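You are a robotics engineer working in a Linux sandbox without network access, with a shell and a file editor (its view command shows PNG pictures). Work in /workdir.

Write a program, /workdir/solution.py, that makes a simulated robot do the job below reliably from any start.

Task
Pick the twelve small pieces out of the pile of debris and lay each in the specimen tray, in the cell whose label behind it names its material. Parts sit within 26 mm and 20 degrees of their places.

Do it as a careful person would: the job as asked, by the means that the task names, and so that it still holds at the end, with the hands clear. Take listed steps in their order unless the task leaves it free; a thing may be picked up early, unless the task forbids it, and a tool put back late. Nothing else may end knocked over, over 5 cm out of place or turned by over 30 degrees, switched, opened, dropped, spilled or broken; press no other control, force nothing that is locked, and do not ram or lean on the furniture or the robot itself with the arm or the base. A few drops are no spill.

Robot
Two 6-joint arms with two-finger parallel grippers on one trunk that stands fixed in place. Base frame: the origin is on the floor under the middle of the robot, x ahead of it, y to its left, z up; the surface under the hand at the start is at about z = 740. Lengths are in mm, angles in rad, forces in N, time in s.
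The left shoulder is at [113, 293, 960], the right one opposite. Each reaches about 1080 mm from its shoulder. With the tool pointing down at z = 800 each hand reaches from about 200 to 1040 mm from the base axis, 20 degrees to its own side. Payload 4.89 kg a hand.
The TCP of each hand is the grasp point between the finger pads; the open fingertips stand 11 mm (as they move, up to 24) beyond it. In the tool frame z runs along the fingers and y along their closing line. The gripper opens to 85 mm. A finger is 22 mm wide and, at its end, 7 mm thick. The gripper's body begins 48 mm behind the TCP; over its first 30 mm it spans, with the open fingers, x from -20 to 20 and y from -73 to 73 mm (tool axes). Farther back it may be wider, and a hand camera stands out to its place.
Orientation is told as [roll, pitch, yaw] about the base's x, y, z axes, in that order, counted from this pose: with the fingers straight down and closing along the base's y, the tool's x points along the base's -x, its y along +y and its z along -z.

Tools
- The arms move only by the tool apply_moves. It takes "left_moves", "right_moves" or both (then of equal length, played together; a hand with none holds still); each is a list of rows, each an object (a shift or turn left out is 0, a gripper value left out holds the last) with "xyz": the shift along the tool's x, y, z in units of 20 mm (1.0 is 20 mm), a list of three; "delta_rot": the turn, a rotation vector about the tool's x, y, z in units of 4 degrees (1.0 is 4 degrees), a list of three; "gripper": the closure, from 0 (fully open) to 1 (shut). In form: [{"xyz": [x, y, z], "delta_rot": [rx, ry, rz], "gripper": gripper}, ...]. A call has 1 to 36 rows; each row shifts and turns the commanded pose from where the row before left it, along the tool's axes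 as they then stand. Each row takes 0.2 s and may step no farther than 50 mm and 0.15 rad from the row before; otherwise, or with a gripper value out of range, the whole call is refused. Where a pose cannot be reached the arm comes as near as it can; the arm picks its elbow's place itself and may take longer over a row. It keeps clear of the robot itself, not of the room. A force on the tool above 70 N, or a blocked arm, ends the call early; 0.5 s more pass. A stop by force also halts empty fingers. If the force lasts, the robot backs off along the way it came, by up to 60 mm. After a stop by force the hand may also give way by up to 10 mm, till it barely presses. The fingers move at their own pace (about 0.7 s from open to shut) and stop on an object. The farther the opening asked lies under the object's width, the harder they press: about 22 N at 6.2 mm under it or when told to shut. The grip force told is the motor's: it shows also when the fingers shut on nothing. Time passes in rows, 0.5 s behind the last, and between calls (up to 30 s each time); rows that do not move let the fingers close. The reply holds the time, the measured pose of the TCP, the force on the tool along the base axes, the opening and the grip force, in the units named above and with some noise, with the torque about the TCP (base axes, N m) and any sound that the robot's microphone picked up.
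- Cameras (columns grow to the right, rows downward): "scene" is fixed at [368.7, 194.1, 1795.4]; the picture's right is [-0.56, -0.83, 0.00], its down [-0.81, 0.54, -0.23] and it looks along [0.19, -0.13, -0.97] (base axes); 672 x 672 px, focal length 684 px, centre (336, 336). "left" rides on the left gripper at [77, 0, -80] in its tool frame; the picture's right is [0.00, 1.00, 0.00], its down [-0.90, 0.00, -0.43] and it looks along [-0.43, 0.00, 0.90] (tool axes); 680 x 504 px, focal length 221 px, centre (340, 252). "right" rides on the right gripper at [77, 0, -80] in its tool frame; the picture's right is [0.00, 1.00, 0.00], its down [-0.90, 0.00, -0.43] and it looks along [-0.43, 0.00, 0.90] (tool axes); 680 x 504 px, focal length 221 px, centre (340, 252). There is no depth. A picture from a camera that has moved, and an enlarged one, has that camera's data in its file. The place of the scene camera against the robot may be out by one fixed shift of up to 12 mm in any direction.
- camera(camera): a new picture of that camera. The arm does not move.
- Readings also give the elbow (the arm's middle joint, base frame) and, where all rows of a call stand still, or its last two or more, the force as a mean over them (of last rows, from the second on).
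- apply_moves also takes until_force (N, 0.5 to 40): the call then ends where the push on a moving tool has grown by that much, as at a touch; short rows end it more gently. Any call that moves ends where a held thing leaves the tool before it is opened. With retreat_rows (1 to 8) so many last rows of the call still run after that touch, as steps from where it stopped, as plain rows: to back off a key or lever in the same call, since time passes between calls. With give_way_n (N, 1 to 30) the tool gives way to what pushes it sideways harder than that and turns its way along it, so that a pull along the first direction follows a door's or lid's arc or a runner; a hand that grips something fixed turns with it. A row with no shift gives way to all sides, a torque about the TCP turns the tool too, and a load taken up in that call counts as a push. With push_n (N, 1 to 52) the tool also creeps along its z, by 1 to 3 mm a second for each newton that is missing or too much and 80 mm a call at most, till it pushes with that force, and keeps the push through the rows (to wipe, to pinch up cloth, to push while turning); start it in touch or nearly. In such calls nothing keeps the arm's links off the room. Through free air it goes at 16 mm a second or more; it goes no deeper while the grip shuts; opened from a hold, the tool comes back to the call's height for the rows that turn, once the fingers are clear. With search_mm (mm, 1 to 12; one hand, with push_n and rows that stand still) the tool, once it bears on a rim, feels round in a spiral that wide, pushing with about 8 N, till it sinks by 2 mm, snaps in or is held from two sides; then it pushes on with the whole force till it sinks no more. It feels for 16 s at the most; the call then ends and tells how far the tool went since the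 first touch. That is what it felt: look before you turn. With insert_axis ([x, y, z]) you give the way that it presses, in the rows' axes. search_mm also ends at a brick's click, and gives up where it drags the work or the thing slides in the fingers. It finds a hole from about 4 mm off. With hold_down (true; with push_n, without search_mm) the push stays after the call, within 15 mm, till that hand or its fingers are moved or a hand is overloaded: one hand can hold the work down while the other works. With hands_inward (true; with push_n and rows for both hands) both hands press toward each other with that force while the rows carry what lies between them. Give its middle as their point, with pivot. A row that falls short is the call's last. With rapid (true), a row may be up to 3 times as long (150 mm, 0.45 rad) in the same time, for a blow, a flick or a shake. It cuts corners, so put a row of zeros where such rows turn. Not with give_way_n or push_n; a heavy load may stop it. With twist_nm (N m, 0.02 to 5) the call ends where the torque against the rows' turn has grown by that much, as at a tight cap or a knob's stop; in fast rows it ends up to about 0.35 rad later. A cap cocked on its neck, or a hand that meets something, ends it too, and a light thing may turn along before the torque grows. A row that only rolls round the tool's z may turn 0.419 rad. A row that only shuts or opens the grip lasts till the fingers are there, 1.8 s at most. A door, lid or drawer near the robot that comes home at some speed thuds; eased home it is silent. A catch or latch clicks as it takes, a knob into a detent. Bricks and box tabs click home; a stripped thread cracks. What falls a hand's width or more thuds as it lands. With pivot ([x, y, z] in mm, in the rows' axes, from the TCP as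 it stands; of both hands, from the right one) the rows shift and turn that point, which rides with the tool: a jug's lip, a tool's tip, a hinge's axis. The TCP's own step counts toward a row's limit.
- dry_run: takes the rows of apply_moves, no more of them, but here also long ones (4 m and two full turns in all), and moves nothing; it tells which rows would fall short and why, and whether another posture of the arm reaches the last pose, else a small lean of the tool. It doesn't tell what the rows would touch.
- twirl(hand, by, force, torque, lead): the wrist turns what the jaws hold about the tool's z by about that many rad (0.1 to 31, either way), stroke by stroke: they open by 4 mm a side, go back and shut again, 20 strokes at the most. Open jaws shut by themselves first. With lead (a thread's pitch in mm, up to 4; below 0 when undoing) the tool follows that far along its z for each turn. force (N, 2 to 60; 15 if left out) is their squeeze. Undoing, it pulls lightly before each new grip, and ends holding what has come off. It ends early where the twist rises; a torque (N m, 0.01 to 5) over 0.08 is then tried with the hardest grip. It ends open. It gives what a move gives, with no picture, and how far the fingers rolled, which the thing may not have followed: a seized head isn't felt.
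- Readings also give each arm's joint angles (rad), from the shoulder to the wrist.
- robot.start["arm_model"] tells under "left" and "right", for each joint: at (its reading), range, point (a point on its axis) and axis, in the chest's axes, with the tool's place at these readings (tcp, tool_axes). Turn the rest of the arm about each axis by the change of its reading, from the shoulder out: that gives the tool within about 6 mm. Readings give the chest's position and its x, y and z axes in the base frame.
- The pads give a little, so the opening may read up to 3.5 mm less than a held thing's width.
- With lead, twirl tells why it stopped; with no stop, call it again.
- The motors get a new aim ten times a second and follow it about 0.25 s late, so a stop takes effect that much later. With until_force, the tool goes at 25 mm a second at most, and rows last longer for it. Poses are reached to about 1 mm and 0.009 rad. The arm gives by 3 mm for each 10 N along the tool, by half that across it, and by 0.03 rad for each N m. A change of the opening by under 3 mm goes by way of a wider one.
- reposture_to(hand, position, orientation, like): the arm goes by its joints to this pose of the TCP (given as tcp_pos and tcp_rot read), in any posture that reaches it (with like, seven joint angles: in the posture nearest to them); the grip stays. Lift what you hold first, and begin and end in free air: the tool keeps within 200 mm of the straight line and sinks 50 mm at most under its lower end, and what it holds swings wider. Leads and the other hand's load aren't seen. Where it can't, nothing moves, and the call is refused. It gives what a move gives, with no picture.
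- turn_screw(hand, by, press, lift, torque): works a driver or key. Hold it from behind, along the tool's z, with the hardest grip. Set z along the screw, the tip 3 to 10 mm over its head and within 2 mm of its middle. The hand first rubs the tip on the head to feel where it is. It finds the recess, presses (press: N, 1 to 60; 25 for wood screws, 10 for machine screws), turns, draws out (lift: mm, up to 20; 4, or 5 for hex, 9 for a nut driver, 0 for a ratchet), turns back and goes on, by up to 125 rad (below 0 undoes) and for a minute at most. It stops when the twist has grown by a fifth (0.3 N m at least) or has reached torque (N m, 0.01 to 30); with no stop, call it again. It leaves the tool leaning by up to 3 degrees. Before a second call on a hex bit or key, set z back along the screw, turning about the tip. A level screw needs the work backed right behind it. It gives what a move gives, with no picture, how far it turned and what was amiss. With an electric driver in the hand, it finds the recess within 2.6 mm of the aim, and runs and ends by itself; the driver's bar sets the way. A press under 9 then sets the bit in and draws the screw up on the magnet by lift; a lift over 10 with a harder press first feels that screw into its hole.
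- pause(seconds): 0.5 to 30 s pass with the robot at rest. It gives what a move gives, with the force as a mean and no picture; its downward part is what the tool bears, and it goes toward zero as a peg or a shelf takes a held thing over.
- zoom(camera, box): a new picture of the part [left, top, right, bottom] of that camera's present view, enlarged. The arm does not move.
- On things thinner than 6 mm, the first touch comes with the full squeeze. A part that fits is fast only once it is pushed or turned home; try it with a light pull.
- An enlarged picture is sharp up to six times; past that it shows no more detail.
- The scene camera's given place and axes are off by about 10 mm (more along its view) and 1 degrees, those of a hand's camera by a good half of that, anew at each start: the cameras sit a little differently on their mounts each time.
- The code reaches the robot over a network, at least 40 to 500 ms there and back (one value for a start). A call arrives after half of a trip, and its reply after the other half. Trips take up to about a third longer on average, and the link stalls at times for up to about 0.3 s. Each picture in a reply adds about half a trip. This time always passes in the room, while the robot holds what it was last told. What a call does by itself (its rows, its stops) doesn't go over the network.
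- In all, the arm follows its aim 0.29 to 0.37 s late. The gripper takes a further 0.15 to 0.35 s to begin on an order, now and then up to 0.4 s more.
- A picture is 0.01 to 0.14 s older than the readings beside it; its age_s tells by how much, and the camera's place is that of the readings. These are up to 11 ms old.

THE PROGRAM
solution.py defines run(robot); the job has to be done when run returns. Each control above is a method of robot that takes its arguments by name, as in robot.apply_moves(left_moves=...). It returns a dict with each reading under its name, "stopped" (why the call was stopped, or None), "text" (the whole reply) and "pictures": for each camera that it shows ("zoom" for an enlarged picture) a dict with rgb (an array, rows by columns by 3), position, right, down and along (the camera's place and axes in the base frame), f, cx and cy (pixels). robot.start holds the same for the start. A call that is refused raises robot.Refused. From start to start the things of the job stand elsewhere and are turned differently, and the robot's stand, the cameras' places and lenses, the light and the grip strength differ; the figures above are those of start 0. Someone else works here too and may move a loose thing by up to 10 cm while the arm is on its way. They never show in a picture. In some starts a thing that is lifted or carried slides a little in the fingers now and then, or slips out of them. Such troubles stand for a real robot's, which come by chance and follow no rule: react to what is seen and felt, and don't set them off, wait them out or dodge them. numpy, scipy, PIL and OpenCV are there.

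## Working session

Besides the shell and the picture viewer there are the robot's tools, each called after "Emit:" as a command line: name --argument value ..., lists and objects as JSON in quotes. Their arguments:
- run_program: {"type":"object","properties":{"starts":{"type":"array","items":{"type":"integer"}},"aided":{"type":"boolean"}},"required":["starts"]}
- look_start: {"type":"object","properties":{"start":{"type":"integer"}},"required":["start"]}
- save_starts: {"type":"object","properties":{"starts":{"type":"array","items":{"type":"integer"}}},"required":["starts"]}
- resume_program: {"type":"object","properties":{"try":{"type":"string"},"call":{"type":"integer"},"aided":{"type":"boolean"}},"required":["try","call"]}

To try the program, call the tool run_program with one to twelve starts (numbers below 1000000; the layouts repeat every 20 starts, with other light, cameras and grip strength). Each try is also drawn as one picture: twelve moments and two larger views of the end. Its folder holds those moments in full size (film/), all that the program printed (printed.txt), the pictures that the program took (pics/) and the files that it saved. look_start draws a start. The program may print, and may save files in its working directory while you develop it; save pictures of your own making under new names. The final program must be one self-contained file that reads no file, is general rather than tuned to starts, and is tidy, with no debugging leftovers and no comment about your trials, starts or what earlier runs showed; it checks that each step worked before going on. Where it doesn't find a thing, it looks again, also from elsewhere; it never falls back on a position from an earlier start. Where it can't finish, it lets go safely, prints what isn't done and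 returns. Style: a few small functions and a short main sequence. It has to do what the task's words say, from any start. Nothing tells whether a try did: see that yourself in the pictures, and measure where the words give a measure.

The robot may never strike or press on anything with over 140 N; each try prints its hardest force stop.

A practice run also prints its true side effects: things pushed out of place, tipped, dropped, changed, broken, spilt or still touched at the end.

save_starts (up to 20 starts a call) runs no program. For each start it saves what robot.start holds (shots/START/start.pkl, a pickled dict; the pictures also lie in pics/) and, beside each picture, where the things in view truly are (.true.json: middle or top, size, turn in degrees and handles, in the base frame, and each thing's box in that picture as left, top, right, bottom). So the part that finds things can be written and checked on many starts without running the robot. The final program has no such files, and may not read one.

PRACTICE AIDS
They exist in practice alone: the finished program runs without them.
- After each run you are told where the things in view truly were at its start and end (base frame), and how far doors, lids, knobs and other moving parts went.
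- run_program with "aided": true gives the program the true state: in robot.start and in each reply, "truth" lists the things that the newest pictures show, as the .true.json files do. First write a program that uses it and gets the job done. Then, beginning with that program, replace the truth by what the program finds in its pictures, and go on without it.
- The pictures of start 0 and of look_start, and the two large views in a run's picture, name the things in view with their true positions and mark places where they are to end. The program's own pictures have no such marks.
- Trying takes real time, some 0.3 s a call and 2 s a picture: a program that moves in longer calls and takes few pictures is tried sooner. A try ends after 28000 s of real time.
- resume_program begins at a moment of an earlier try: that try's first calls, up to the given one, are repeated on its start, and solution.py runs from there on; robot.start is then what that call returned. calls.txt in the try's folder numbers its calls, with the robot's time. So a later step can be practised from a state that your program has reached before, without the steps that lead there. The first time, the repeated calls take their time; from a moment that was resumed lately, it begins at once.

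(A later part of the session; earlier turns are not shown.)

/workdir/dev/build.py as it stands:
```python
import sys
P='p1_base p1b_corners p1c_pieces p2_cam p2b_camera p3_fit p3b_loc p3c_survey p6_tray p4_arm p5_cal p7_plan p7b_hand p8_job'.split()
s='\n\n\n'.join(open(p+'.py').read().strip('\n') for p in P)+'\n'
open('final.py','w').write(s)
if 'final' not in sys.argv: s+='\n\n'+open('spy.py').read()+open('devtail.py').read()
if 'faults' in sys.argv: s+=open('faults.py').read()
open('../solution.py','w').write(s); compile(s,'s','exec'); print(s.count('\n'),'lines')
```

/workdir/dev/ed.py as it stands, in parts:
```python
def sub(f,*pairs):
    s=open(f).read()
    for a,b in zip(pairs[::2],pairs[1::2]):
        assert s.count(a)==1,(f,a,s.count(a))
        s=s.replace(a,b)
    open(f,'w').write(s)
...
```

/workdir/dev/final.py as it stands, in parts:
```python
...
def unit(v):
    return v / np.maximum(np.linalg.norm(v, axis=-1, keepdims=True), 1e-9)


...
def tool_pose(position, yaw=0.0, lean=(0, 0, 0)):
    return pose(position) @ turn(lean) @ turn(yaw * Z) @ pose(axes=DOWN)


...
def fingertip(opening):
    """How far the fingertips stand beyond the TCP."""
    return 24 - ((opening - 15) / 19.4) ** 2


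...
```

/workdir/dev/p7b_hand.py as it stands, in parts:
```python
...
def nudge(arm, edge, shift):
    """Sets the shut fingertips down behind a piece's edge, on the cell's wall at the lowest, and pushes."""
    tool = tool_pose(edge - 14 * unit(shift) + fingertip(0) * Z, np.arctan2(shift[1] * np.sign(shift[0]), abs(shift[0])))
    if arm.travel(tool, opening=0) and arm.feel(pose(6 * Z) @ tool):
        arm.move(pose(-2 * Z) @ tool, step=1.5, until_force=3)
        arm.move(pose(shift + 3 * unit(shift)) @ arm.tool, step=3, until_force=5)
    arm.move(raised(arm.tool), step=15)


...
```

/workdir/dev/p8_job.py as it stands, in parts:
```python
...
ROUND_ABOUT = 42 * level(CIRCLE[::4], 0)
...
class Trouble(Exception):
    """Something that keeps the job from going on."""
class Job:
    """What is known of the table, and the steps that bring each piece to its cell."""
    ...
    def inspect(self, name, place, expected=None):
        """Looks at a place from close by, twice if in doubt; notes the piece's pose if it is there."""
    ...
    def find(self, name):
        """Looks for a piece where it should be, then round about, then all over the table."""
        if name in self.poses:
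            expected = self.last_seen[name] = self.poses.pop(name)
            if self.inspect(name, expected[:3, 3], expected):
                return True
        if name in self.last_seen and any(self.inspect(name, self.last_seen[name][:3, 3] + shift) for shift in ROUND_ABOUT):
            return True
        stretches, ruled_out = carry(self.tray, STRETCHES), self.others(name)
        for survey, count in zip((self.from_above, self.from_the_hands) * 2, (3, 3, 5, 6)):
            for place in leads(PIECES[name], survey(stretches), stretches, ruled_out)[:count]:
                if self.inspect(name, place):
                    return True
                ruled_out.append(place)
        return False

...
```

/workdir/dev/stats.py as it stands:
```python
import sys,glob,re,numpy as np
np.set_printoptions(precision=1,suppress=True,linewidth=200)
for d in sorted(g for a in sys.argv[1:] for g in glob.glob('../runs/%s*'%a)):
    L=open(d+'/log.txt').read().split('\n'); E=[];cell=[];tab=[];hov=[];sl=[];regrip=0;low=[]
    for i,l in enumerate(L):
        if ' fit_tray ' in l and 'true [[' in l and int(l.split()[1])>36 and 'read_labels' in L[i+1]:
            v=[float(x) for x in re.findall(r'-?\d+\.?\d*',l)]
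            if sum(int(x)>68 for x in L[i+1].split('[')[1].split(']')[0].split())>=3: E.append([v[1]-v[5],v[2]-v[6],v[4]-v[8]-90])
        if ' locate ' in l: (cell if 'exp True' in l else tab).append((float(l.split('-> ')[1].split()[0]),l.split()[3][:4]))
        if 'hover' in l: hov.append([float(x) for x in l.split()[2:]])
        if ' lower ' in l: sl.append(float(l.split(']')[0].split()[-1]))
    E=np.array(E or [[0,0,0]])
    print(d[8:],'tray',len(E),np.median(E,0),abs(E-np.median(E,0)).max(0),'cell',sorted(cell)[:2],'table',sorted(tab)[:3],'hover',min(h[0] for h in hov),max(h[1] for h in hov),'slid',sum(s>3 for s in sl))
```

```bash
cd /workdir/dev; cat p4_arm.py p5_cal.py p7_plan.py; cat spy.py devtail.py faults.py
```

```text
# ---------------------------------------------------------------- the arms

TABLE = 740  # its rough height
TRAVEL = TABLE + 100  # at this height of the TCP, fingers and load clear the debris
SHOULDER, ASIDE = np.array([160, 325, 960]), np.array([380, 560, 1130])  # of the left arm when parked


def tool_pose(position, yaw=0.0, lean=(0, 0, 0)):
    return pose(position) @ turn(lean) @ turn(yaw * Z) @ pose(axes=DOWN)


def raised(tool):
    """The pose lifted clear of the debris; a leaning hand needs more height."""
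    return pose(max(0, TRAVEL + 100 * (1 + tool[2, 2]) - tool[2, 3]) * Z) @ tool


def drawn_off(tool, mm=35):
    """The pose moved upward in the plane of the pads, so that they slide off what lies between them."""
    return pose(mm * unit(Z - tool[2, 1] * tool[:3, 1])) @ tool


def rows_through(tools):
    shifts = np.linalg.inv(tools[:-1]) @ tools[1:]
    spins = Rotation.from_matrix(shifts[:, :3, :3]).as_rotvec() / (4 * DEG)
    return [{"xyz": list(shift / 20), "delta_rot": list(spin)} for shift, spin in zip(shifts[:, :3, 3], spins)]


def closure(opening):
    return float(np.clip(1 - opening / 85, 0, 1))


class Arm:
    """One arm with its gripper and its camera."""

    def __init__(self, robot, side):
        self.robot, self.side, self.sign = robot, side, 1 if side == "left" else -1
        self.base, self.reading = np.array([60, 420 * self.sign, 960]), robot.start
        self.camera, self.gripped = Camera(robot, side, self.tool), np.inf

    @property
    def tool(self):
        axes = Rotation.from_euler("xyz", self.reading[self.side + "_tcp_rot"]).as_matrix()
        return pose(self.reading[self.side + "_tcp_pos"], axes @ DOWN)

    @property
    def opening(self):
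        return self.reading[self.side + "_grip_width"]

    @property
    def load(self):
        return -self.reading[self.side + "_ft_force"][2]

    @property
    def holding(self):
        return self.opening > max(self.gripped - 10, 12)

    def posture(self, tools):
        """For tool poses: the heading of the arm, the twist of its last joint, the wrist's joints."""
        wrist = tools[..., :3, 3] - 242 * tools[..., :3, 2]
        x, y, _ = np.moveaxis(wrist - self.base, -1, 0)
        heading = np.arctan2(y, x) + self.sign * np.arcsin(np.minimum(1, 134 / np.hypot(x, y)))
        across = np.stack([-np.sin(heading), np.cos(heading), 0 * heading], -1)
        back = unit(np.cross(across, tools[..., :3, 2]))
        twist = np.arctan2((tools[..., :3, 1] * back).sum(-1), (tools[..., :3, 0] * back).sum(-1))
        return heading, twist, np.stack([wrist, wrist + 100 * back, wrist + 100 * back + 134 * self.sign * across], -2)

    def strain(self, tools):
        """How near tool poses take the arm to the ends of its reach or to the other arm; 1 is the limit."""
        joints = self.posture(tools)[2]
        stretch = np.linalg.norm(joints[..., 2, :] - self.base, axis=-1)
        points = np.concatenate([joints, tools[..., None, :3, 3]], -2)[..., :2] * [1, -self.sign]
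        gap = np.min([np.linalg.norm(points - other[:2], axis=-1).min(-1) for other in (SHOULDER, ASIDE)], 0)
        return np.max([(stretch - 740) / 60, (300 - stretch) / 110, (350 - gap) / 120, 0 * gap], 0)

    def line(self, start, goal, count=None, step=None):
        """Poses from one to another, so many or so many mm apart, turning the way that the wrist can."""
        ends = []
        for tool in (start, goal):
            lean = unit(np.cross(tool[:3, 2], Z)) * (np.pi - tilt(tool))
            upright, (heading, twist, _) = turn(-lean) @ tool, self.posture(tool)
            yaw = np.arctan2(-upright[0, 1], upright[1, 1])
            ends.append(np.r_[tool[:3, 3], yaw + 2 * np.pi * round((heading + twist - yaw) / (2 * np.pi)), lean])
        count = count or int(max(distance(start, goal) / step, np.linalg.norm((ends[1] - ends[0])[3:]) / 0.12)) + 2
        return np.array([tool_pose(c[:3], c[3], c[4:]) for c in np.linspace(*ends, count)])

    def route(self, start, goal):
        """The way from above one pose to above another, bent forward if it passes too near the robot."""
        line = self.line(raised(start), raised(goal), count=5)
        ways = np.array([[pose(bend * share * X) for share in (0, 0.75, 1, 0.75, 0)] @ line for bend in (0, 60, 120)])
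        return list(ways[np.maximum(self.strain(ways[:, 1:-1]).max(1), 0.8).argmin()])

    def reaches(self, *goals):
        rows = rows_through(np.array([self.tool, *goals]))
        return "fall short" not in self.robot.dry_run(**{self.side + "_moves": rows})["text"]

    def play(self, rows, **guard):
        """Runs rows; tells whether they ran to the end without being stopped."""
        for first in range(0, len(rows), 36):
            self.reading = self.robot.apply_moves(**{self.side + "_moves": rows[first:first + 36]}, **guard)
            if self.reading["stopped"]:
                return False
        return True

    def move(self, *goals, step=45, opening=None, **guard):
        """Goes through the tool poses, by at most step mm a row; tells whether it got there."""
        tools = [self.tool]
        for goal in goals:
            tools += list(self.line(tools[-1], goal, step=step)[1:])
        rows = rows_through(np.array(tools + 2 * tools[-1:]))
        if opening is not None:
            rows[0]["gripper"] = closure(opening)
        return self.play(rows, **guard) and distance(self.tool, goals[-1]) < 8

    def travel(self, goal, **options):
        return self.move(*self.route(self.tool, goal), **options)

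    def feel(self, *goals):
        """Goes slowly through the poses; tells whether it got there without touching anything."""
        return self.move(*goals, step=5, until_force=5)

    def grip(self):
        self.play([{"gripper": 1.0}])
        self.gripped = self.opening

    def release(self, opening):
        """Lets go and rises. Fingers that stall or catch in a cell close again and open higher up."""
        for _ in range(5):
            self.play([{"gripper": closure(opening)}])
            if self.opening > opening - 1 and self.move(drawn_off(self.tool, 24), step=3, until_force=2.5):
                break
            self.grip()
            self.move(drawn_off(self.tool, 4))
        else:
            self.play([{"gripper": closure(opening)}])
        self.gripped = np.inf
        self.move(raised(self.tool), step=15)

    def park(self):
        aside = tool_pose(ASIDE * [1, self.sign, 1])
        if distance(self.tool, aside) > 30 and not self.travel(aside):
            self.move(pose(150 * X) @ raised(self.tool))
            self.travel(aside)

    def view(self, middle, half, offset, yaw=0.0, lean=(0, 0, 0)):
        """A picture of a point from where it lies at an offset in the tool's frame, leaning if need be."""
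        outward = unit(np.cross(middle - self.base, Z))
        tools = np.array([raised(tool_pose(middle, yaw, lean + extra * outward) @ pose(np.negative(offset)))
                          for extra in sorted(span(0.75, 0.125), key=abs)])
        self.travel(tools[np.maximum(self.strain(tools), 0.7).argmin()], opening=None if self.holding else 85)
        return self.camera.look(middle, half, self.tool)
# ---------------------------------------------------------------- calibrating a hand camera

CALIBRATION_VIEWS = [((40, -80, 160), 0, (0, 0, 0)), ((90, 80, 160), 0, (0, 0, 0)),
                     ((50, 0, 170), 1.1, (0.35, -0.15, 0)), ((50, 0, 130), -1.1, (-0.35, -0.15, 0)),
                     ((20, 0, 180), 0, (0, -0.35, 0))]


def shared_features(pictures, middle):
    """For each pair of pictures, the rays to features that both show, in the cameras' own axes."""
    sift, features = cv2.SIFT_create(2500, enable_precise_upscale=True), []
    for picture in pictures:
        flat = picture.redrawn(middle, 170, 0.6)
        shown = cv2.erode(np.uint8(flat.rgb.all(2)), np.ones((9, 9)))
        points, marks = sift.detectAndCompute(cv2.cvtColor(flat.rgb, cv2.COLOR_RGB2GRAY), shown)
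        pixels = cv2.KeyPoint_convert(points)
        features.append((picture.frame, pixels, marks, flat.rays(pixels) @ picture.frame[:3, :3]))
    for (a, pixels_a, marks_a, rays_a), (b, pixels_b, marks_b, rays_b) in combinations(features, 2):
        near = np.uint8(cdist(pixels_a, pixels_b) < 75)
        pairs = [m[0] for m in cv2.BFMatcher().knnMatch(marks_a, marks_b, 2, mask=near)
                 if len(m) == 2 and m[0].distance < 0.7 * m[1].distance]
        yield a, rays_a[[m.queryIdx for m in pairs]], b, rays_b[[m.trainIdx for m in pairs]]


def fit_mount(pictures, middle):
    """The correction of the camera's place that makes the rays to shared features meet."""
    pairs = list(shared_features(pictures, middle))

    def misses(x):
        mount, gaps = pose(x[:3]) @ turn(x[3:] / 300), []
        for a, rays_a, b, rays_b in pairs:
            a, b = a @ mount, b @ mount
            u, v, base = rays_a @ a[:3, :3].T, rays_b @ b[:3, :3].T, (b - a)[:3, 3]
            gaps.append(250 * np.cross(u, v) @ base
                        / np.linalg.norm(np.c_[np.cross(u, base), np.cross(v, base)], axis=1))
        return np.concatenate(gaps)

    x = np.zeros(6)
    for scale in (3, 0.3):
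        x = least_squares(misses, x, loss="cauchy", f_scale=scale).x
    return pose(x[:3]) @ turn(x[3:] / 300)


def calibrate(arm, rough):
    """Corrects a hand camera's place; gives the tray's pose as it then sees it, and a picture of it."""
    middle = carry(rough, [70, 130 * arm.sign, -TRAY_HEIGHT])
    pictures = [arm.view(middle, 120, *view) for view in CALIBRATION_VIEWS]
    whole = arm.view(rough[:3, 3], 190, (50, -40 * arm.sign, 190))
    arm.park()
    correction, grey = fit_mount(pictures, middle), table_grey([whole, *pictures], rough)
    arm.camera.mount, arm.camera.grey = arm.camera.mount @ correction, grey
    whole, *_ = pictures = [picture.remounted(correction, grey) for picture in (whole, *pictures)]
    guesses = [spot_tray(whole, rough @ pose(height * Z), 280, span(3, 1) * DEG) for height in span(18, 6)]
    return fit_tray(pictures, guesses), whole
# ---------------------------------------------------------------- planning a move

# Points on the outside of the hand. A finger's count across it, out from its pad and on from its tip;
# a little way up, it has a rib on its back.
FINGER = np.r_[grid(span(11, 5.5), [0, 4, 7.5], [0]), grid([-10, 0, 10], [10, 13], [-7.5, -16, -25])]
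BODY = np.r_[grid([-20, 20], [-73, 73], [-48]), grid([-40, 105], [-40, 40], [-75])]
WIDEST_IN_CELL = 41  # a wider grip leaves the fingers no room to open in a cell
SLACK = 4  # how far the fingers open to let go

# A grip's gap is how much wider than the piece the fingers open, its spare how far short they may stop.
Grips = namedtuple("Grips", "frames widths gaps spares costs")
Move = namedtuple("Move", "arm start end rest width gap spare")


def fingertip(opening):
    """How far the fingertips stand beyond the TCP."""
    return 24 - ((opening - 15) / 19.4) ** 2


def grips_on(shape):
    """The ways to grip a piece; one that is shallow, cramped or on a second-best hold costs more."""
    ways = []
    for (rank, hold), pitch in product(enumerate(shape.holds), ANGLES):
        points = carry(np.linalg.inv(hold), shape.points)
        width = np.ptp(points[abs(points[:, 0]) < 11, 1])
        across, along, up = carry(turn(-pitch * Y), points).T
        sides = [np.where(abs(across) < 11, sign * along, -np.inf) for sign in (1, -1)]
        least = min(-2.5, 4 - min(up[side > side.max() - 1.5].max() for side in sides))
        for yaw, shallow, gap in product((0, np.pi), (0, 2.5, 5, 6.5, 9, 11, 13.5, 15.5), (12, 6)):
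            depth = -shape.bottom(SAME) - 4 - shallow  # of the fingertips beyond the piece's middle
            if depth > least:
                frame = hold @ turn(pitch * Y) @ tool_pose((fingertip(width) - depth) * Z, yaw)
                cost = rank + (max(0, 6 - depth) / 5) ** 2 + shallow / 50 + (12 - gap) / 12
                ways.append((frame, width, gap, depth - least, cost))
    return Grips(*map(np.array, zip(*ways)))


def clearances(tray, tools, widths, openings, support):
    """How far the fingers, shut or open, and the hand's body stay above the tray and the support."""
    finger = np.hstack([FINGER + (np.outer(apart / 2, Y) + np.outer(fingertip(widths), Z))[:, None]
                        for apart in (widths, openings)])
    hand = np.hstack([finger, finger * [1, -1, 1], np.tile(BODY, (len(finger), 1, 1))])
    hand = hand @ tools[:, :3, :3].transpose(0, 2, 1) + tools[:, None, :3, 3]
    room = hand[..., 2] - np.maximum(tray[2, 3] - TRAY_HEIGHT + tray_heights(tray, hand), support)
    return room[:, :-len(BODY)].min(1), room[:, -len(BODY):].min(1)


def efforts(arms, tray, grips, failed, rest, support, in_cell=False):
    """How awkward each grip is for each arm with the piece in a pose; infinite where it cannot be done."""
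    costs, tools = np.full((len(arms), len(grips.costs)), np.inf), rest @ grips.frames
    lean = np.pi - tilt(tools)
    usable = (lean < 32 * DEG) & (grips.widths < WIDEST_IN_CELL) if in_cell else lean < 62 * DEG
    tools, lean, widths = tools[usable], lean[usable], grips.widths[usable]
    fingers, body = clearances(tray, tools, widths, widths + (SLACK if in_cell else grips.gaps[usable]), support)
    drop = in_cell * np.clip(1 - fingers, 0, 4)  # a piece may be let go a little above a cell's floor
    for row, arm in zip(costs, arms):
        (_, twist, joints), strain = arm.posture(tools), arm.strain(tools)
        height = np.minimum(body, joints[..., 2].min(1) - 65 - support)
        cost = (1.5 * lean ** 2 + 0.05 * twist ** 2 + 2.5 * strain ** 2 + (drop / 4) ** 2
                + np.maximum((60 - height) / 25, 0) ** 2)
        for tool in (tool for who, tool in failed if who is arm and distance(tool, rest) < 50):
            cost += 3 * ((abs(tools[:, :3, 1] @ tool[:3, 1]) > 0.9) & (tools[:, :3, 2] @ tool[:3, 2] > 0.9))
        able = (fingers > (-3 if in_cell else 2)) & (height > 18) & (strain < 1) & (abs(twist) < 2.9)
        row[usable] = np.where(able, cost, np.inf)
    return costs


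def plan(arms, tray, shape, start, home, spots, failed):
    """The first move on the easiest way to the cell, which may lead over free spots on the table."""
    grips, table = grips_on(shape), tray[2, 3] - TRAY_HEIGHT
    effort = partial(efforts, arms, tray, grips, failed)
    picks = start @ shape.symmetries
    goals = [pose(shift) @ home @ same for shift in (0 * Z, *level(CIRCLE[::6], 0) * 3) for same in shape.symmetries]
    stops = [pose(spot - shape.bottom(lie) * Z) @ yaw @ lie
             for spot in spots for yaw in YAWS[::2] for lie in (turn(roll * X) for roll in ANGLES[::6])]
    at_rest = np.array([effort(goal, table, in_cell=True) + distance(goal, home) / 10 for goal in goals]
                       + [effort(stop, table) for stop in stops])
    onward = np.r_[np.zeros(len(goals)), np.full(len(stops), np.inf)]
    for _ in range(4):
        carrying = (at_rest + onward[:, None, None]).min(0) + grips.costs
        onward[len(goals):] = 2.5 + (at_rest[len(goals):] + carrying).min((1, 2))
    totals = np.array([effort(pick, shape.bottom(start)) for pick in picks]) + carrying
    pick, arm, k = np.unravel_index(totals.argmin(), totals.shape)
    rest = (goals + stops)[(at_rest[:, arm, k] + onward).argmin()]
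    return totals.min(), Move(arms[arm], picks[pick] @ grips.frames[k], rest @ grips.frames[k], rest,
                              grips.widths[k], grips.gaps[k], grips.spares[k])


def out_of_reach(move):
    """Asks the robot about a move; gives the end of it that the arm would not reach, if any."""
    arm = move.arm
    there = [*arm.route(arm.tool, move.start), move.start]
    if arm.reaches(*there, *arm.route(move.start, move.end), move.end):
        return None
    return move.end if arm.reaches(*there) else move.start
# ---- development only: records every call and picture
import pickle,time
class Spy:
    def __init__(s,r): s.r=r; s.start=r.start; s.Refused=r.Refused; s.pics=[]; s.tag=('x',); s.truth={}; s.out=open('log.txt','w'); s.n=0; s.note(r.start)
    def note(s,r):
        for t in r.get('truth') or []: s.truth[t['name']]=t
    def say(s,*a): print(*a,file=s.out,flush=True)
    def __getattr__(s,name):
        def call(**kw):
            r=getattr(s.r,name)(**kw); s.note(r); s.n+=1
            if name in('zoom','camera'):
                c=dict(next(iter(r['pictures'].values()))); c['png']=cv2.imencode('.png',c.pop('rgb'))[1]
                s.pics.append(dict(c,tag=s.tag,cam=kw['camera'],truth=r.get('truth'),n=s.n)); s.say(s.n,'pic',len(s.pics)-1,kw,s.tag)
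            elif name=='dry_run': s.say(s.n,name,r['text'][:300])
            else:
                h='left' if 'left_moves' in kw or kw.get('hand')=='left' else 'right'
                s.say(s.n,name,h,len(kw.get(h+'_moves',[])),{k:v for k,v in kw.items() if 'moves' not in k},'t',r['t'],r[h+'_tcp_pos'],r[h+'_tcp_rot'],'F',r[h+'_ft_force'],'w',r[h+'_grip_width'],r[h+'_grasp_force'],r['stopped'],[l for l in r['text'].split('\n') if 'sound' in l or 'short' in l])
            return r
        return call
    def save(s,**kw): pickle.dump(dict(pics=s.pics,truth=s.truth,**kw),open('data.pkl','wb'))


# ---- development only
np.set_printoptions(precision=1,suppress=True,linewidth=200)
_run=run
def _d(F): return '%s yaw %.0f tilt %.0f'%(F[:3,3],np.arctan2(F[1,0],F[0,0])/DEG,tilt(F)/DEG)
def run(robot):
    S=Spy(robot); g=globals(); t0=time.time(); job=[]
    def wrap(o,n,show):
        f=g[n] if o is None else getattr(o,n)
        def w(*a,**k):
            t=time.process_time(); r=f(*a,**k); S.say('##',S.n,n,show(a,r),'%.0fs'%(time.process_time()-t)); return r
        if o is None: g[n]=w
        else: setattr(o,n,w)
    nm=lambda s:[k for k,v in PIECES.items() if v is s][0]
    wrap(None,'locate',lambda a,r:'%s at %s exp %s -> %.2f %s'%(nm(a[0]),a[2].round(),a[4] is not None,r[0],_d(r[1])))
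    wrap(None,'leads',lambda a,r:'%s %s'%(nm(a[0]),np.reshape(r,(-1,3))[:4,:2].round().astype(int).tolist()))
    wrap(None,'plan',lambda a,r:'%s spots %d cost %.1f %s lean %.0f/%.0f w %.1f gap %d d %.1f start %s end %s'%(nm(a[2]),len(a[5]),r[0],r[1].arm.side,180-tilt(r[1].start)/DEG,180-tilt(r[1].end)/DEG,r[1].width,r[1].gap,r[1].spare,r[1].start[:3,3].round(),r[1].end[:3,3].round()))
    wrap(None,'fit_tray',lambda a,r:'%s yaw %.2f true %s'%(r[:3,3],np.arctan2(r[1,0],r[0,0])/DEG,[S.truth.get('specimen tray',{}).get(k) for k in('centre','yaw')])); wrap(None,'pick',lambda a,r:'%s w %.1f/%.1f err %s'%(r,a[0].opening,a[1].width,(a[0].tool-a[1].start)[:3,3]))
    wrap(None,'read_labels',lambda a,r:(np.diag(r)*100).round().astype(int))
    wrap(None,'bring',lambda a,r:'%s w %.1f'%(r,a[0].opening))
    wrap(None,'lower',lambda a,r:'%s w %.1f err %s'%(r,a[0].opening,(a[0].tool-a[2])[:3,3]))
    wrap(None,'out_of_reach',lambda a,r:r if r is None else 'BARRED %s'%r[:3,3])
    wrap(None,'nudge',lambda a,r:'%s by %s'%(a[1],a[2]))
    wrap(Arm,'release',lambda a,r:'%.1f'%a[1])
    wrap(Job,'still_there',lambda a,r:'%s %s'%(a[1],r)); wrap(Job,'sort',lambda a,r:'%s already %s done %s'%(a[1],r,a[1] in a[0].done))
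    wrap(Job,'find_tray',lambda a,r:job.append(a[0]))
    _settle=g['settle']
    def settle(s,F,sl,*a):
        r=_settle(s,F,sl,*a)
        if len(s)==1 and sl is FINE: S.say('## hover %.2f %.1f'%(r[0],distance(F,r[1])))
        return r
    g['settle']=settle
    try: _run(S)
    finally:
        S.say('## wall',time.time()-t0,'cpu',time.process_time()); j=job[0] if job else None
        S.save(**(dict(tray=j.tray,poses=j.poses,cams={c.name:(c.mount,c.grey) for c in(j.scene,*(a.camera for a in j.arms))}) if j else {}))


# ---- development only: lets pieces fall or sit askew in the fingers, to practise recovery
_run2=run
def run(robot):
    g=globals(); rng=np.random.default_rng(int(robot.start['left_tcp_pos'][0]*10+robot.start['left_tcp_pos'][1]*77)%100000)
    todo={n:k for n,k in zip(rng.permutation(list(PIECES)),['drop']*7+['askew']*3)}
    deliver,bring0,fetch=Job.deliver,g['bring'],Job.fetch; now={}
    def bring(arm,end):
        if now.get('kind')=='drop':
            now['kind']=None; f=rng.choice([0,0.5,0.8,0.9,1.0])
            arm.move(raised(arm.tool),step=15)
            way=arm.line(arm.tool,raised(end),count=21); 
            if f: arm.travel(way[int(f*20)],step=30)
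            arm.play([{'gripper':closure(arm.opening+5)}]); arm.play([{'gripper':1.0}])
            arm.robot.say('## 0 FAULT drop',now['name'],f,arm.tool[:3,3]); return False
        return bring0(arm,end)
    def dl(job,name,move):
        now.update(name=name,kind=todo.pop(name,None))
        if now['kind']=='askew':
            e=turn(rng.choice([-1,1])*rng.uniform(8,25)*DEG*Y)@pose([rng.uniform(-5,5),0,rng.uniform(0,8)])
            move.arm.robot.say('## 0 FAULT askew',name,e[:3,3],angle_between(e,SAME)/DEG); move=move._replace(end=move.end@e)
        return deliver(job,name,move)
    g['bring']=bring; Job.deliver=dl
    _run2(robot)
```

```bash
cd /workdir/dev; python build.py; awk 'length>118 {print FILENAME": "FNR": "length}' p[0-9]*.py; cat brief.sh; cat res.py | head -40; cat ed.py
```

```text
1210 lines
p4_arm.py: 65: 119
p6_tray.py: 57: 119
p7b_hand.py: 25: 121
p8_job.py: 119: 124
python res.py $1 | grep -v -E "read_labels|hover|out_of_reach None|still_there.*True" | sed -e 's/ true \[\[/ T[/' | cut -c1-150 | awk '/fit_tray/{k=$0; sub(/.*T\[/,"",k); sub(/ [0-9]+s$/,"",k); if(k==last) next; last=k} {print}'
# prints the decisions of a run
import sys,glob
for d in sorted(glob.glob('../runs/%s*'%sys.argv[1])):
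    print('=====',d)
    for l in open(d+'/log.txt'):
        if l.startswith('##'): print(l[3:].rstrip()[:170])
def sub(f,*pairs):
    s=open(f).read()
    for a,b in zip(pairs[::2],pairs[1::2]):
        assert s.count(a)==1,(f,a,s.count(a))
        s=s.replace(a,b)
    open(f,'w').write(s)
def between(f,a,b,new):
    s=open(f).read(); i=s.index(a); j=s.index(b,i) if b else len(s)
    open(f,'w').write(s[:i]+new+s[j:])
```

```bash
cd /workdir/dev; cat > /tmp/e.py <<'EOF'
from ed import *
sub('p7b_hand.py',
'''    tool = tool_pose(edge - 14 * unit(shift) + fingertip(0) * Z, np.arctan2(shift[1] * np.sign(shift[0]), abs(shift[0])))
''','''    yaw = np.arctan2(shift[1] * np.sign(shift[0]), abs(shift[0]))
    tool = tool_pose(edge - 14 * unit(shift) + fingertip(0) * Z, yaw)
''')
sub('p8_job.py',
'''        if name in self.last_seen and any(self.inspect(name, self.last_seen[name][:3, 3] + shift) for shift in ROUND_ABOUT):
            return True
''','''        nearby = self.last_seen[name][:3, 3] + ROUND_ABOUT if name in self.last_seen else []
        if any(self.inspect(name, place) for place in nearby):
            return True
''')
EOF
PYTHONPATH=. python /tmp/e.py; python build.py
```

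```text
1212 lines
```

Emit:
run_program --starts '[121,226,328,434]'

```text
start 121: the program ran to its end; ended at 1010 s after 466 calls; force stops 0; side effects: none; picture: runs/019_start121/film.png
truly, at the start (base frame, mm): brick lump middle [532.0, -255.0, 755.0], turned -109.0 degrees; concrete lump middle [324.0, 445.0, 755.0], turned 127.0 degrees; asphalt lump middle [330.0, -450.0, 753.0], turned -68.0 degrees; tile shard middle [570.0, -10.0, 749.0], turned 154.0 degrees; plaster chunk middle [591.0, -163.0, 752.0], turned -70.0 degrees; insulation chunk middle [347.0, 370.0, 756.0], turned 6.0 degrees; pine stub middle [426.0, 317.0, 760.0], turned 139.0 degrees; chipboard corner middle [343.0, -325.0, 749.0], turned 132.0 degrees; waste pipe ring middle [551.0, -90.0, 752.0], turned -55.0 degrees; copper elbow middle [527.0, -172.0, 751.0], turned -88.0 degrees; brass fitting middle [393.0, -474.0, 754.0], turned -126.0 degrees; rusty nut middle [327.0, 249.0, 749.0], turned -47.0 degrees; old slat middle [755.0, 247.0, 788.0], turned -144.0 degrees; long pine slat middle [724.0, 245.0, 773.0], turned -42.0 degrees; old slat middle [764.0, 267.0, 773.0], turned -51.0 degrees; plywood slab middle [742.0, 277.0, 758.0], turned -96.0 degrees
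truly, at the end (base frame, mm): brick lump middle [433.0, 118.0, 763.0], turned 0.0 degrees; concrete lump middle [432.0, 50.0, 763.0], turned 0.0 degrees; asphalt lump middle [432.0, -17.0, 761.0], turned 2.0 degrees; tile shard middle [433.0, -84.0, 757.0], turned 0.0 degrees; plaster chunk middle [432.0, -150.0, 760.0], turned 1.0 degrees; insulation chunk middle [432.0, -216.0, 764.0], turned 0.0 degrees; pine stub middle [352.0, 118.0, 760.0], turned 0.0 degrees; chipboard corner middle [351.0, 50.0, 757.0], turned 0.0 degrees; waste pipe ring middle [352.0, -16.0, 760.0], turned -61.0 degrees; copper elbow middle [355.0, -86.0, 759.0], turned 3.0 degrees; brass fitting middle [351.0, -151.0, 762.0], turned -120.0 degrees; rusty nut middle [351.0, -217.0, 757.0], turned 60.0 degrees; plastic moulding middle [539.0, 477.0, 779.0], turned -115.0 degrees; faced slab middle [479.0, -568.0, 746.0], turned -151.0 degrees; plywood slab middle [509.0, 481.0, 758.0], turned -1.0 degrees; old slat middle [546.0, 479.0, 770.0], turned -109.0 degrees
All twelve pieces lie in their cells.

start 226: the program ran to its end; ended at 1127 s after 489 calls; force stops 0; side effects: none; picture: runs/019_start226/film.png
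truly, at the start (base frame, mm): brick lump middle [723.0, -438.0, 761.0], turned 94.0 degrees; concrete lump middle [640.0, 287.0, 755.0], turned 111.0 degrees; asphalt lump middle [618.0, -505.0, 753.0], turned -63.0 degrees; tile shard middle [858.0, 91.0, 749.0], turned -89.0 degrees; plaster chunk middle [891.0, -71.0, 752.0], turned 58.0 degrees; insulation chunk middle [598.0, 369.0, 756.0], turned -170.0 degrees; pine stub middle [658.0, 438.0, 752.0], turned 101.0 degrees; chipboard corner middle [650.0, -348.0, 749.0], turned 4.0 degrees; waste pipe ring middle [825.0, 3.0, 752.0], turned 0.0 degrees; copper elbow middle [876.0, -173.0, 751.0], turned -84.0 degrees; brass fitting middle [863.0, -251.0, 754.0], turned -141.0 degrees; rusty nut middle [692.0, 373.0, 749.0], turned -165.0 degrees; plasterboard slab middle [792.0, 258.0, 746.0], turned -10.0 degrees; specimen tray middle [700.0, -50.0, 752.0], turned -90.0 degrees; plywood slab middle [799.0, -369.0, 745.0], turned -178.0 degrees
truly, at the end (base frame, mm): brick lump middle [733.0, 118.0, 763.0], turned 0.0 degrees; concrete lump middle [734.0, 49.0, 763.0], turned 1.0 degrees; asphalt lump middle [734.0, -17.0, 761.0], turned 0.0 degrees; tile shard middle [734.0, -83.0, 757.0], turned 0.0 degrees; plaster chunk middle [734.0, -150.0, 760.0], turned 0.0 degrees; insulation chunk middle [734.0, -217.0, 764.0], turned 2.0 degrees; pine stub middle [652.0, 118.0, 760.0], turned 0.0 degrees; chipboard corner middle [650.0, 50.0, 757.0], turned 0.0 degrees; waste pipe ring middle [652.0, -17.0, 760.0], turned -30.0 degrees; copper elbow middle [653.0, -87.0, 759.0], turned -6.0 degrees; brass fitting middle [651.0, -151.0, 762.0], turned -120.0 degrees; rusty nut middle [652.0, -217.0, 757.0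], turned 120.0 degrees
All twelve pieces lie in their cells.

start 328: the program ran to its end; ended at 1324 s after 540 calls; force stops 0; side effects: none; picture: runs/019_start328/film.png
truly, at the start (base frame, mm): brick lump middle [457.0, -246.0, 760.0], turned 83.0 degrees; concrete lump middle [419.0, 360.0, 768.0], turned 28.0 degrees; asphalt lump middle [299.0, -387.0, 753.0], turned 92.0 degrees; tile shard middle [563.0, 159.0, 749.0], turned 42.0 degrees; plaster chunk middle [588.0, -44.0, 752.0], turned 10.0 degrees; insulation chunk middle [333.0, 447.0, 756.0], turned -63.0 degrees; pine stub middle [421.0, 276.0, 764.0], turned -144.0 degrees; chipboard corner middle [350.0, -275.0, 749.0], turned 116.0 degrees; waste pipe ring middle [545.0, 75.0, 752.0], turned -44.0 degrees; copper elbow middle [588.0, -169.0, 751.0], turned 100.0 degrees; brass fitting middle [356.0, -356.0, 754.0], turned -54.0 degrees; rusty nut middle [304.0, 336.0, 749.0], turned 160.0 degrees; hardboard slab middle [691.0, 160.0, 761.0], turned -119.0 degrees; long pine slat middle [666.0, 120.0, 749.0], turned -87.0 degrees; long pine slat middle [723.0, 182.0, 770.0], turned -152.0 degrees; plasterboard slab middle [452.0, 328.0, 746.0], turned -5.0 degrees
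truly, at the end (base frame, mm): brick lump middle [431.0, 168.0, 763.0], turned 0.0 degrees; concrete lump middle [432.0, 102.0, 763.0], turned 0.0 degrees; asphalt lump middle [433.0, 35.0, 761.0], turned 0.0 degrees; tile shard middle [431.0, -34.0, 757.0], turned 0.0 degrees; plaster chunk middle [434.0, -101.0, 760.0], turned 0.0 degrees; insulation chunk middle [433.0, -166.0, 764.0], turned 0.0 degrees; pine stub middle [351.0, 168.0, 760.0], turned 0.0 degrees; chipboard corner middle [352.0, 102.0, 757.0], turned 0.0 degrees; waste pipe ring middle [350.0, 33.0, 760.0], turned -31.0 degrees; copper elbow middle [355.0, -36.0, 759.0], turned 3.0 degrees; brass fitting middle [353.0, -99.0, 762.0], turned 0.0 degrees; rusty nut middle [351.0, -167.0, 757.0], turned -120.0 degrees; plastic moulding middle [539.0, 527.0, 779.0], turned -115.0 degrees; plywood slab middle [509.0, 531.0, 758.0], turned -1.0 degrees; old slat middle [546.0, 529.0, 770.0], turned -109.0 degrees; faced slab middle [479.0, -518.0, 746.0], turned -151.0 degrees
All twelve pieces lie in their cells.

start 434: the program ran to its end; ended at 1062 s after 477 calls; force stops 0; side effects: none; picture: runs/019_start434/film.png
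truly, at the start (base frame, mm): brick lump middle [555.0, -236.0, 764.0], turned -110.0 degrees; concrete lump middle [396.0, 399.0, 768.0], turned -72.0 degrees; asphalt lump middle [364.0, -333.0, 753.0], turned 169.0 degrees; tile shard middle [534.0, 192.0, 749.0], turned 172.0 degrees; plaster chunk middle [566.0, 18.0, 752.0], turned 174.0 degrees; insulation chunk middle [317.0, 377.0, 756.0], turned 57.0 degrees; pine stub middle [411.0, 468.0, 752.0], turned -176.0 degrees; chipboard corner middle [338.0, -399.0, 749.0], turned -123.0 degrees; waste pipe ring middle [577.0, 92.0, 752.0], turned 48.0 degrees; copper elbow middle [577.0, -112.0, 751.0], turned -91.0 degrees; brass fitting middle [321.0, -198.0, 754.0], turned 91.0 degrees; rusty nut middle [319.0, 294.0, 749.0], turned -91.0 degrees; old slat middle [755.0, 347.0, 788.0], turned -144.0 degrees; long pine slat middle [724.0, 345.0, 773.0], turned -42.0 degrees; old slat middle [764.0, 367.0, 773.0], turned -51.0 degrees; plywood slab middle [742.0, 377.0, 758.0], turned -96.0 degrees
truly, at the end (base frame, mm): brick lump middle [433.0, 220.0, 763.0], turned -2.0 degrees; concrete lump middle [435.0, 151.0, 763.0], turned 0.0 degrees; asphalt lump middle [435.0, 84.0, 761.0], turned 0.0 degrees; tile shard middle [435.0, 18.0, 757.0], turned 0.0 degrees; plaster chunk middle [434.0, -51.0, 760.0], turned 1.0 degrees; insulation chunk middle [432.0, -117.0, 764.0], turned 1.0 degrees; pine stub middle [352.0, 219.0, 760.0], turned 0.0 degrees; chipboard corner middle [353.0, 151.0, 757.0], turned -1.0 degrees; waste pipe ring middle [352.0, 85.0, 760.0], turned 16.0 degrees; copper elbow middle [356.0, 16.0, 759.0], turned 3.0 degrees; brass fitting middle [353.0, -49.0, 762.0], turned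 120.0 degrees; rusty nut middle [352.0, -118.0, 757.0], turned 0.0 degrees; plastic moulding middle [539.0, 577.0, 779.0], turned -115.0 degrees; plywood slab middle [509.0, 581.0, 758.0], turned -1.0 degrees; old slat middle [546.0, 579.0, 770.0], turned -109.0 degrees; plasterboard slab middle [505.0, 568.0, 746.0], turned -13.0 degrees
All twelve pieces lie in their cells.
```

View /workdir/runs/019_start121/film.png

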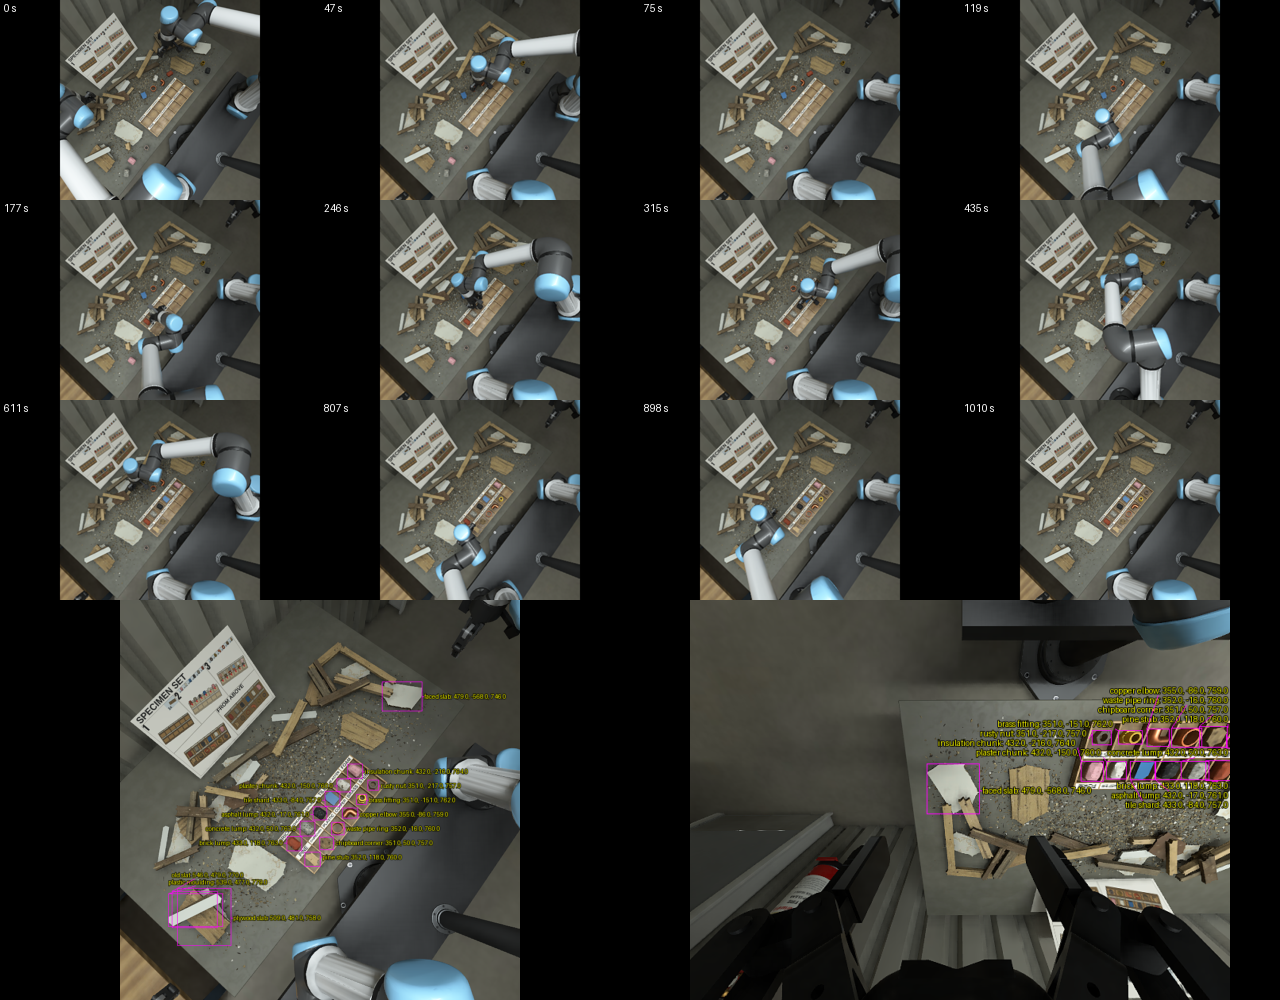

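```bash
cd /workdir/dev; python stats.py 019; for r in ../runs/019*; do tail -1 $r/log.txt; done; grep -h -E "still_there.*False|pick False|bring False|lower False|BARRED" ../runs/019*/log.txt
```

```text
019_start121 tray 1 [0. 0. 0.] [0. 0. 0.] cell [(0.53, 'CONC'), (0.53, 'PINE')] table [(0.63, 'CONC'), (0.63, 'TILE'), (0.64, 'CHIP')] hover 0.61 0.6 slid 2
019_start226 tray 1 [0. 0. 0.] [0. 0. 0.] cell [(0.5, 'CONC'), (0.5, 'CONC')] table [(0.21, 'PINE'), (0.23, 'PINE'), (0.23, 'PINE')] hover 0.64 0.7 slid 0
019_start328 tray 1 [0. 0. 0.] [0. 0. 0.] cell [(0.5, 'CONC'), (0.5, 'CONC')] table [(0.55, 'PINE'), (0.59, 'CONC'), (0.63, 'PLAS')] hover 0.54 1.4 slid 1
019_start434 tray 1 [0. 0. 0.] [0. 0. 0.] cell [(0.5, 'CONC'), (0.51, 'CONC')] table [(0.58, 'PINE'), (0.59, 'TILE'), (0.61, 'CONC')] hover 0.54 0.6 slid 3
## wall 1367.4552717208862 cpu 218.625441055
## wall 1473.5980160236359 cpu 231.970630914
## wall 1702.8502979278564 cpu 274.687408176
## wall 1452.0442979335785 cpu 220.218232073
```

```bash
cd /workdir/dev; cat > /tmp/e.py <<'EOF'
from ed import *
sub('faults.py',"['drop']*7+['askew']*3","['drop']*4+['askew']*1",
"""    g['bring']=bring; Job.deliver=dl
""","""    g['bring']=bring; Job.deliver=dl
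    ins=Job.inspect
    def inspect(job,*a):
        if job.scene.robot.n>1000: raise Trouble('call cap')
        return ins(job,*a)
    Job.inspect=inspect
""")
EOF
PYTHONPATH=. python /tmp/e.py; python build.py faults
```

```text
1242 lines
```

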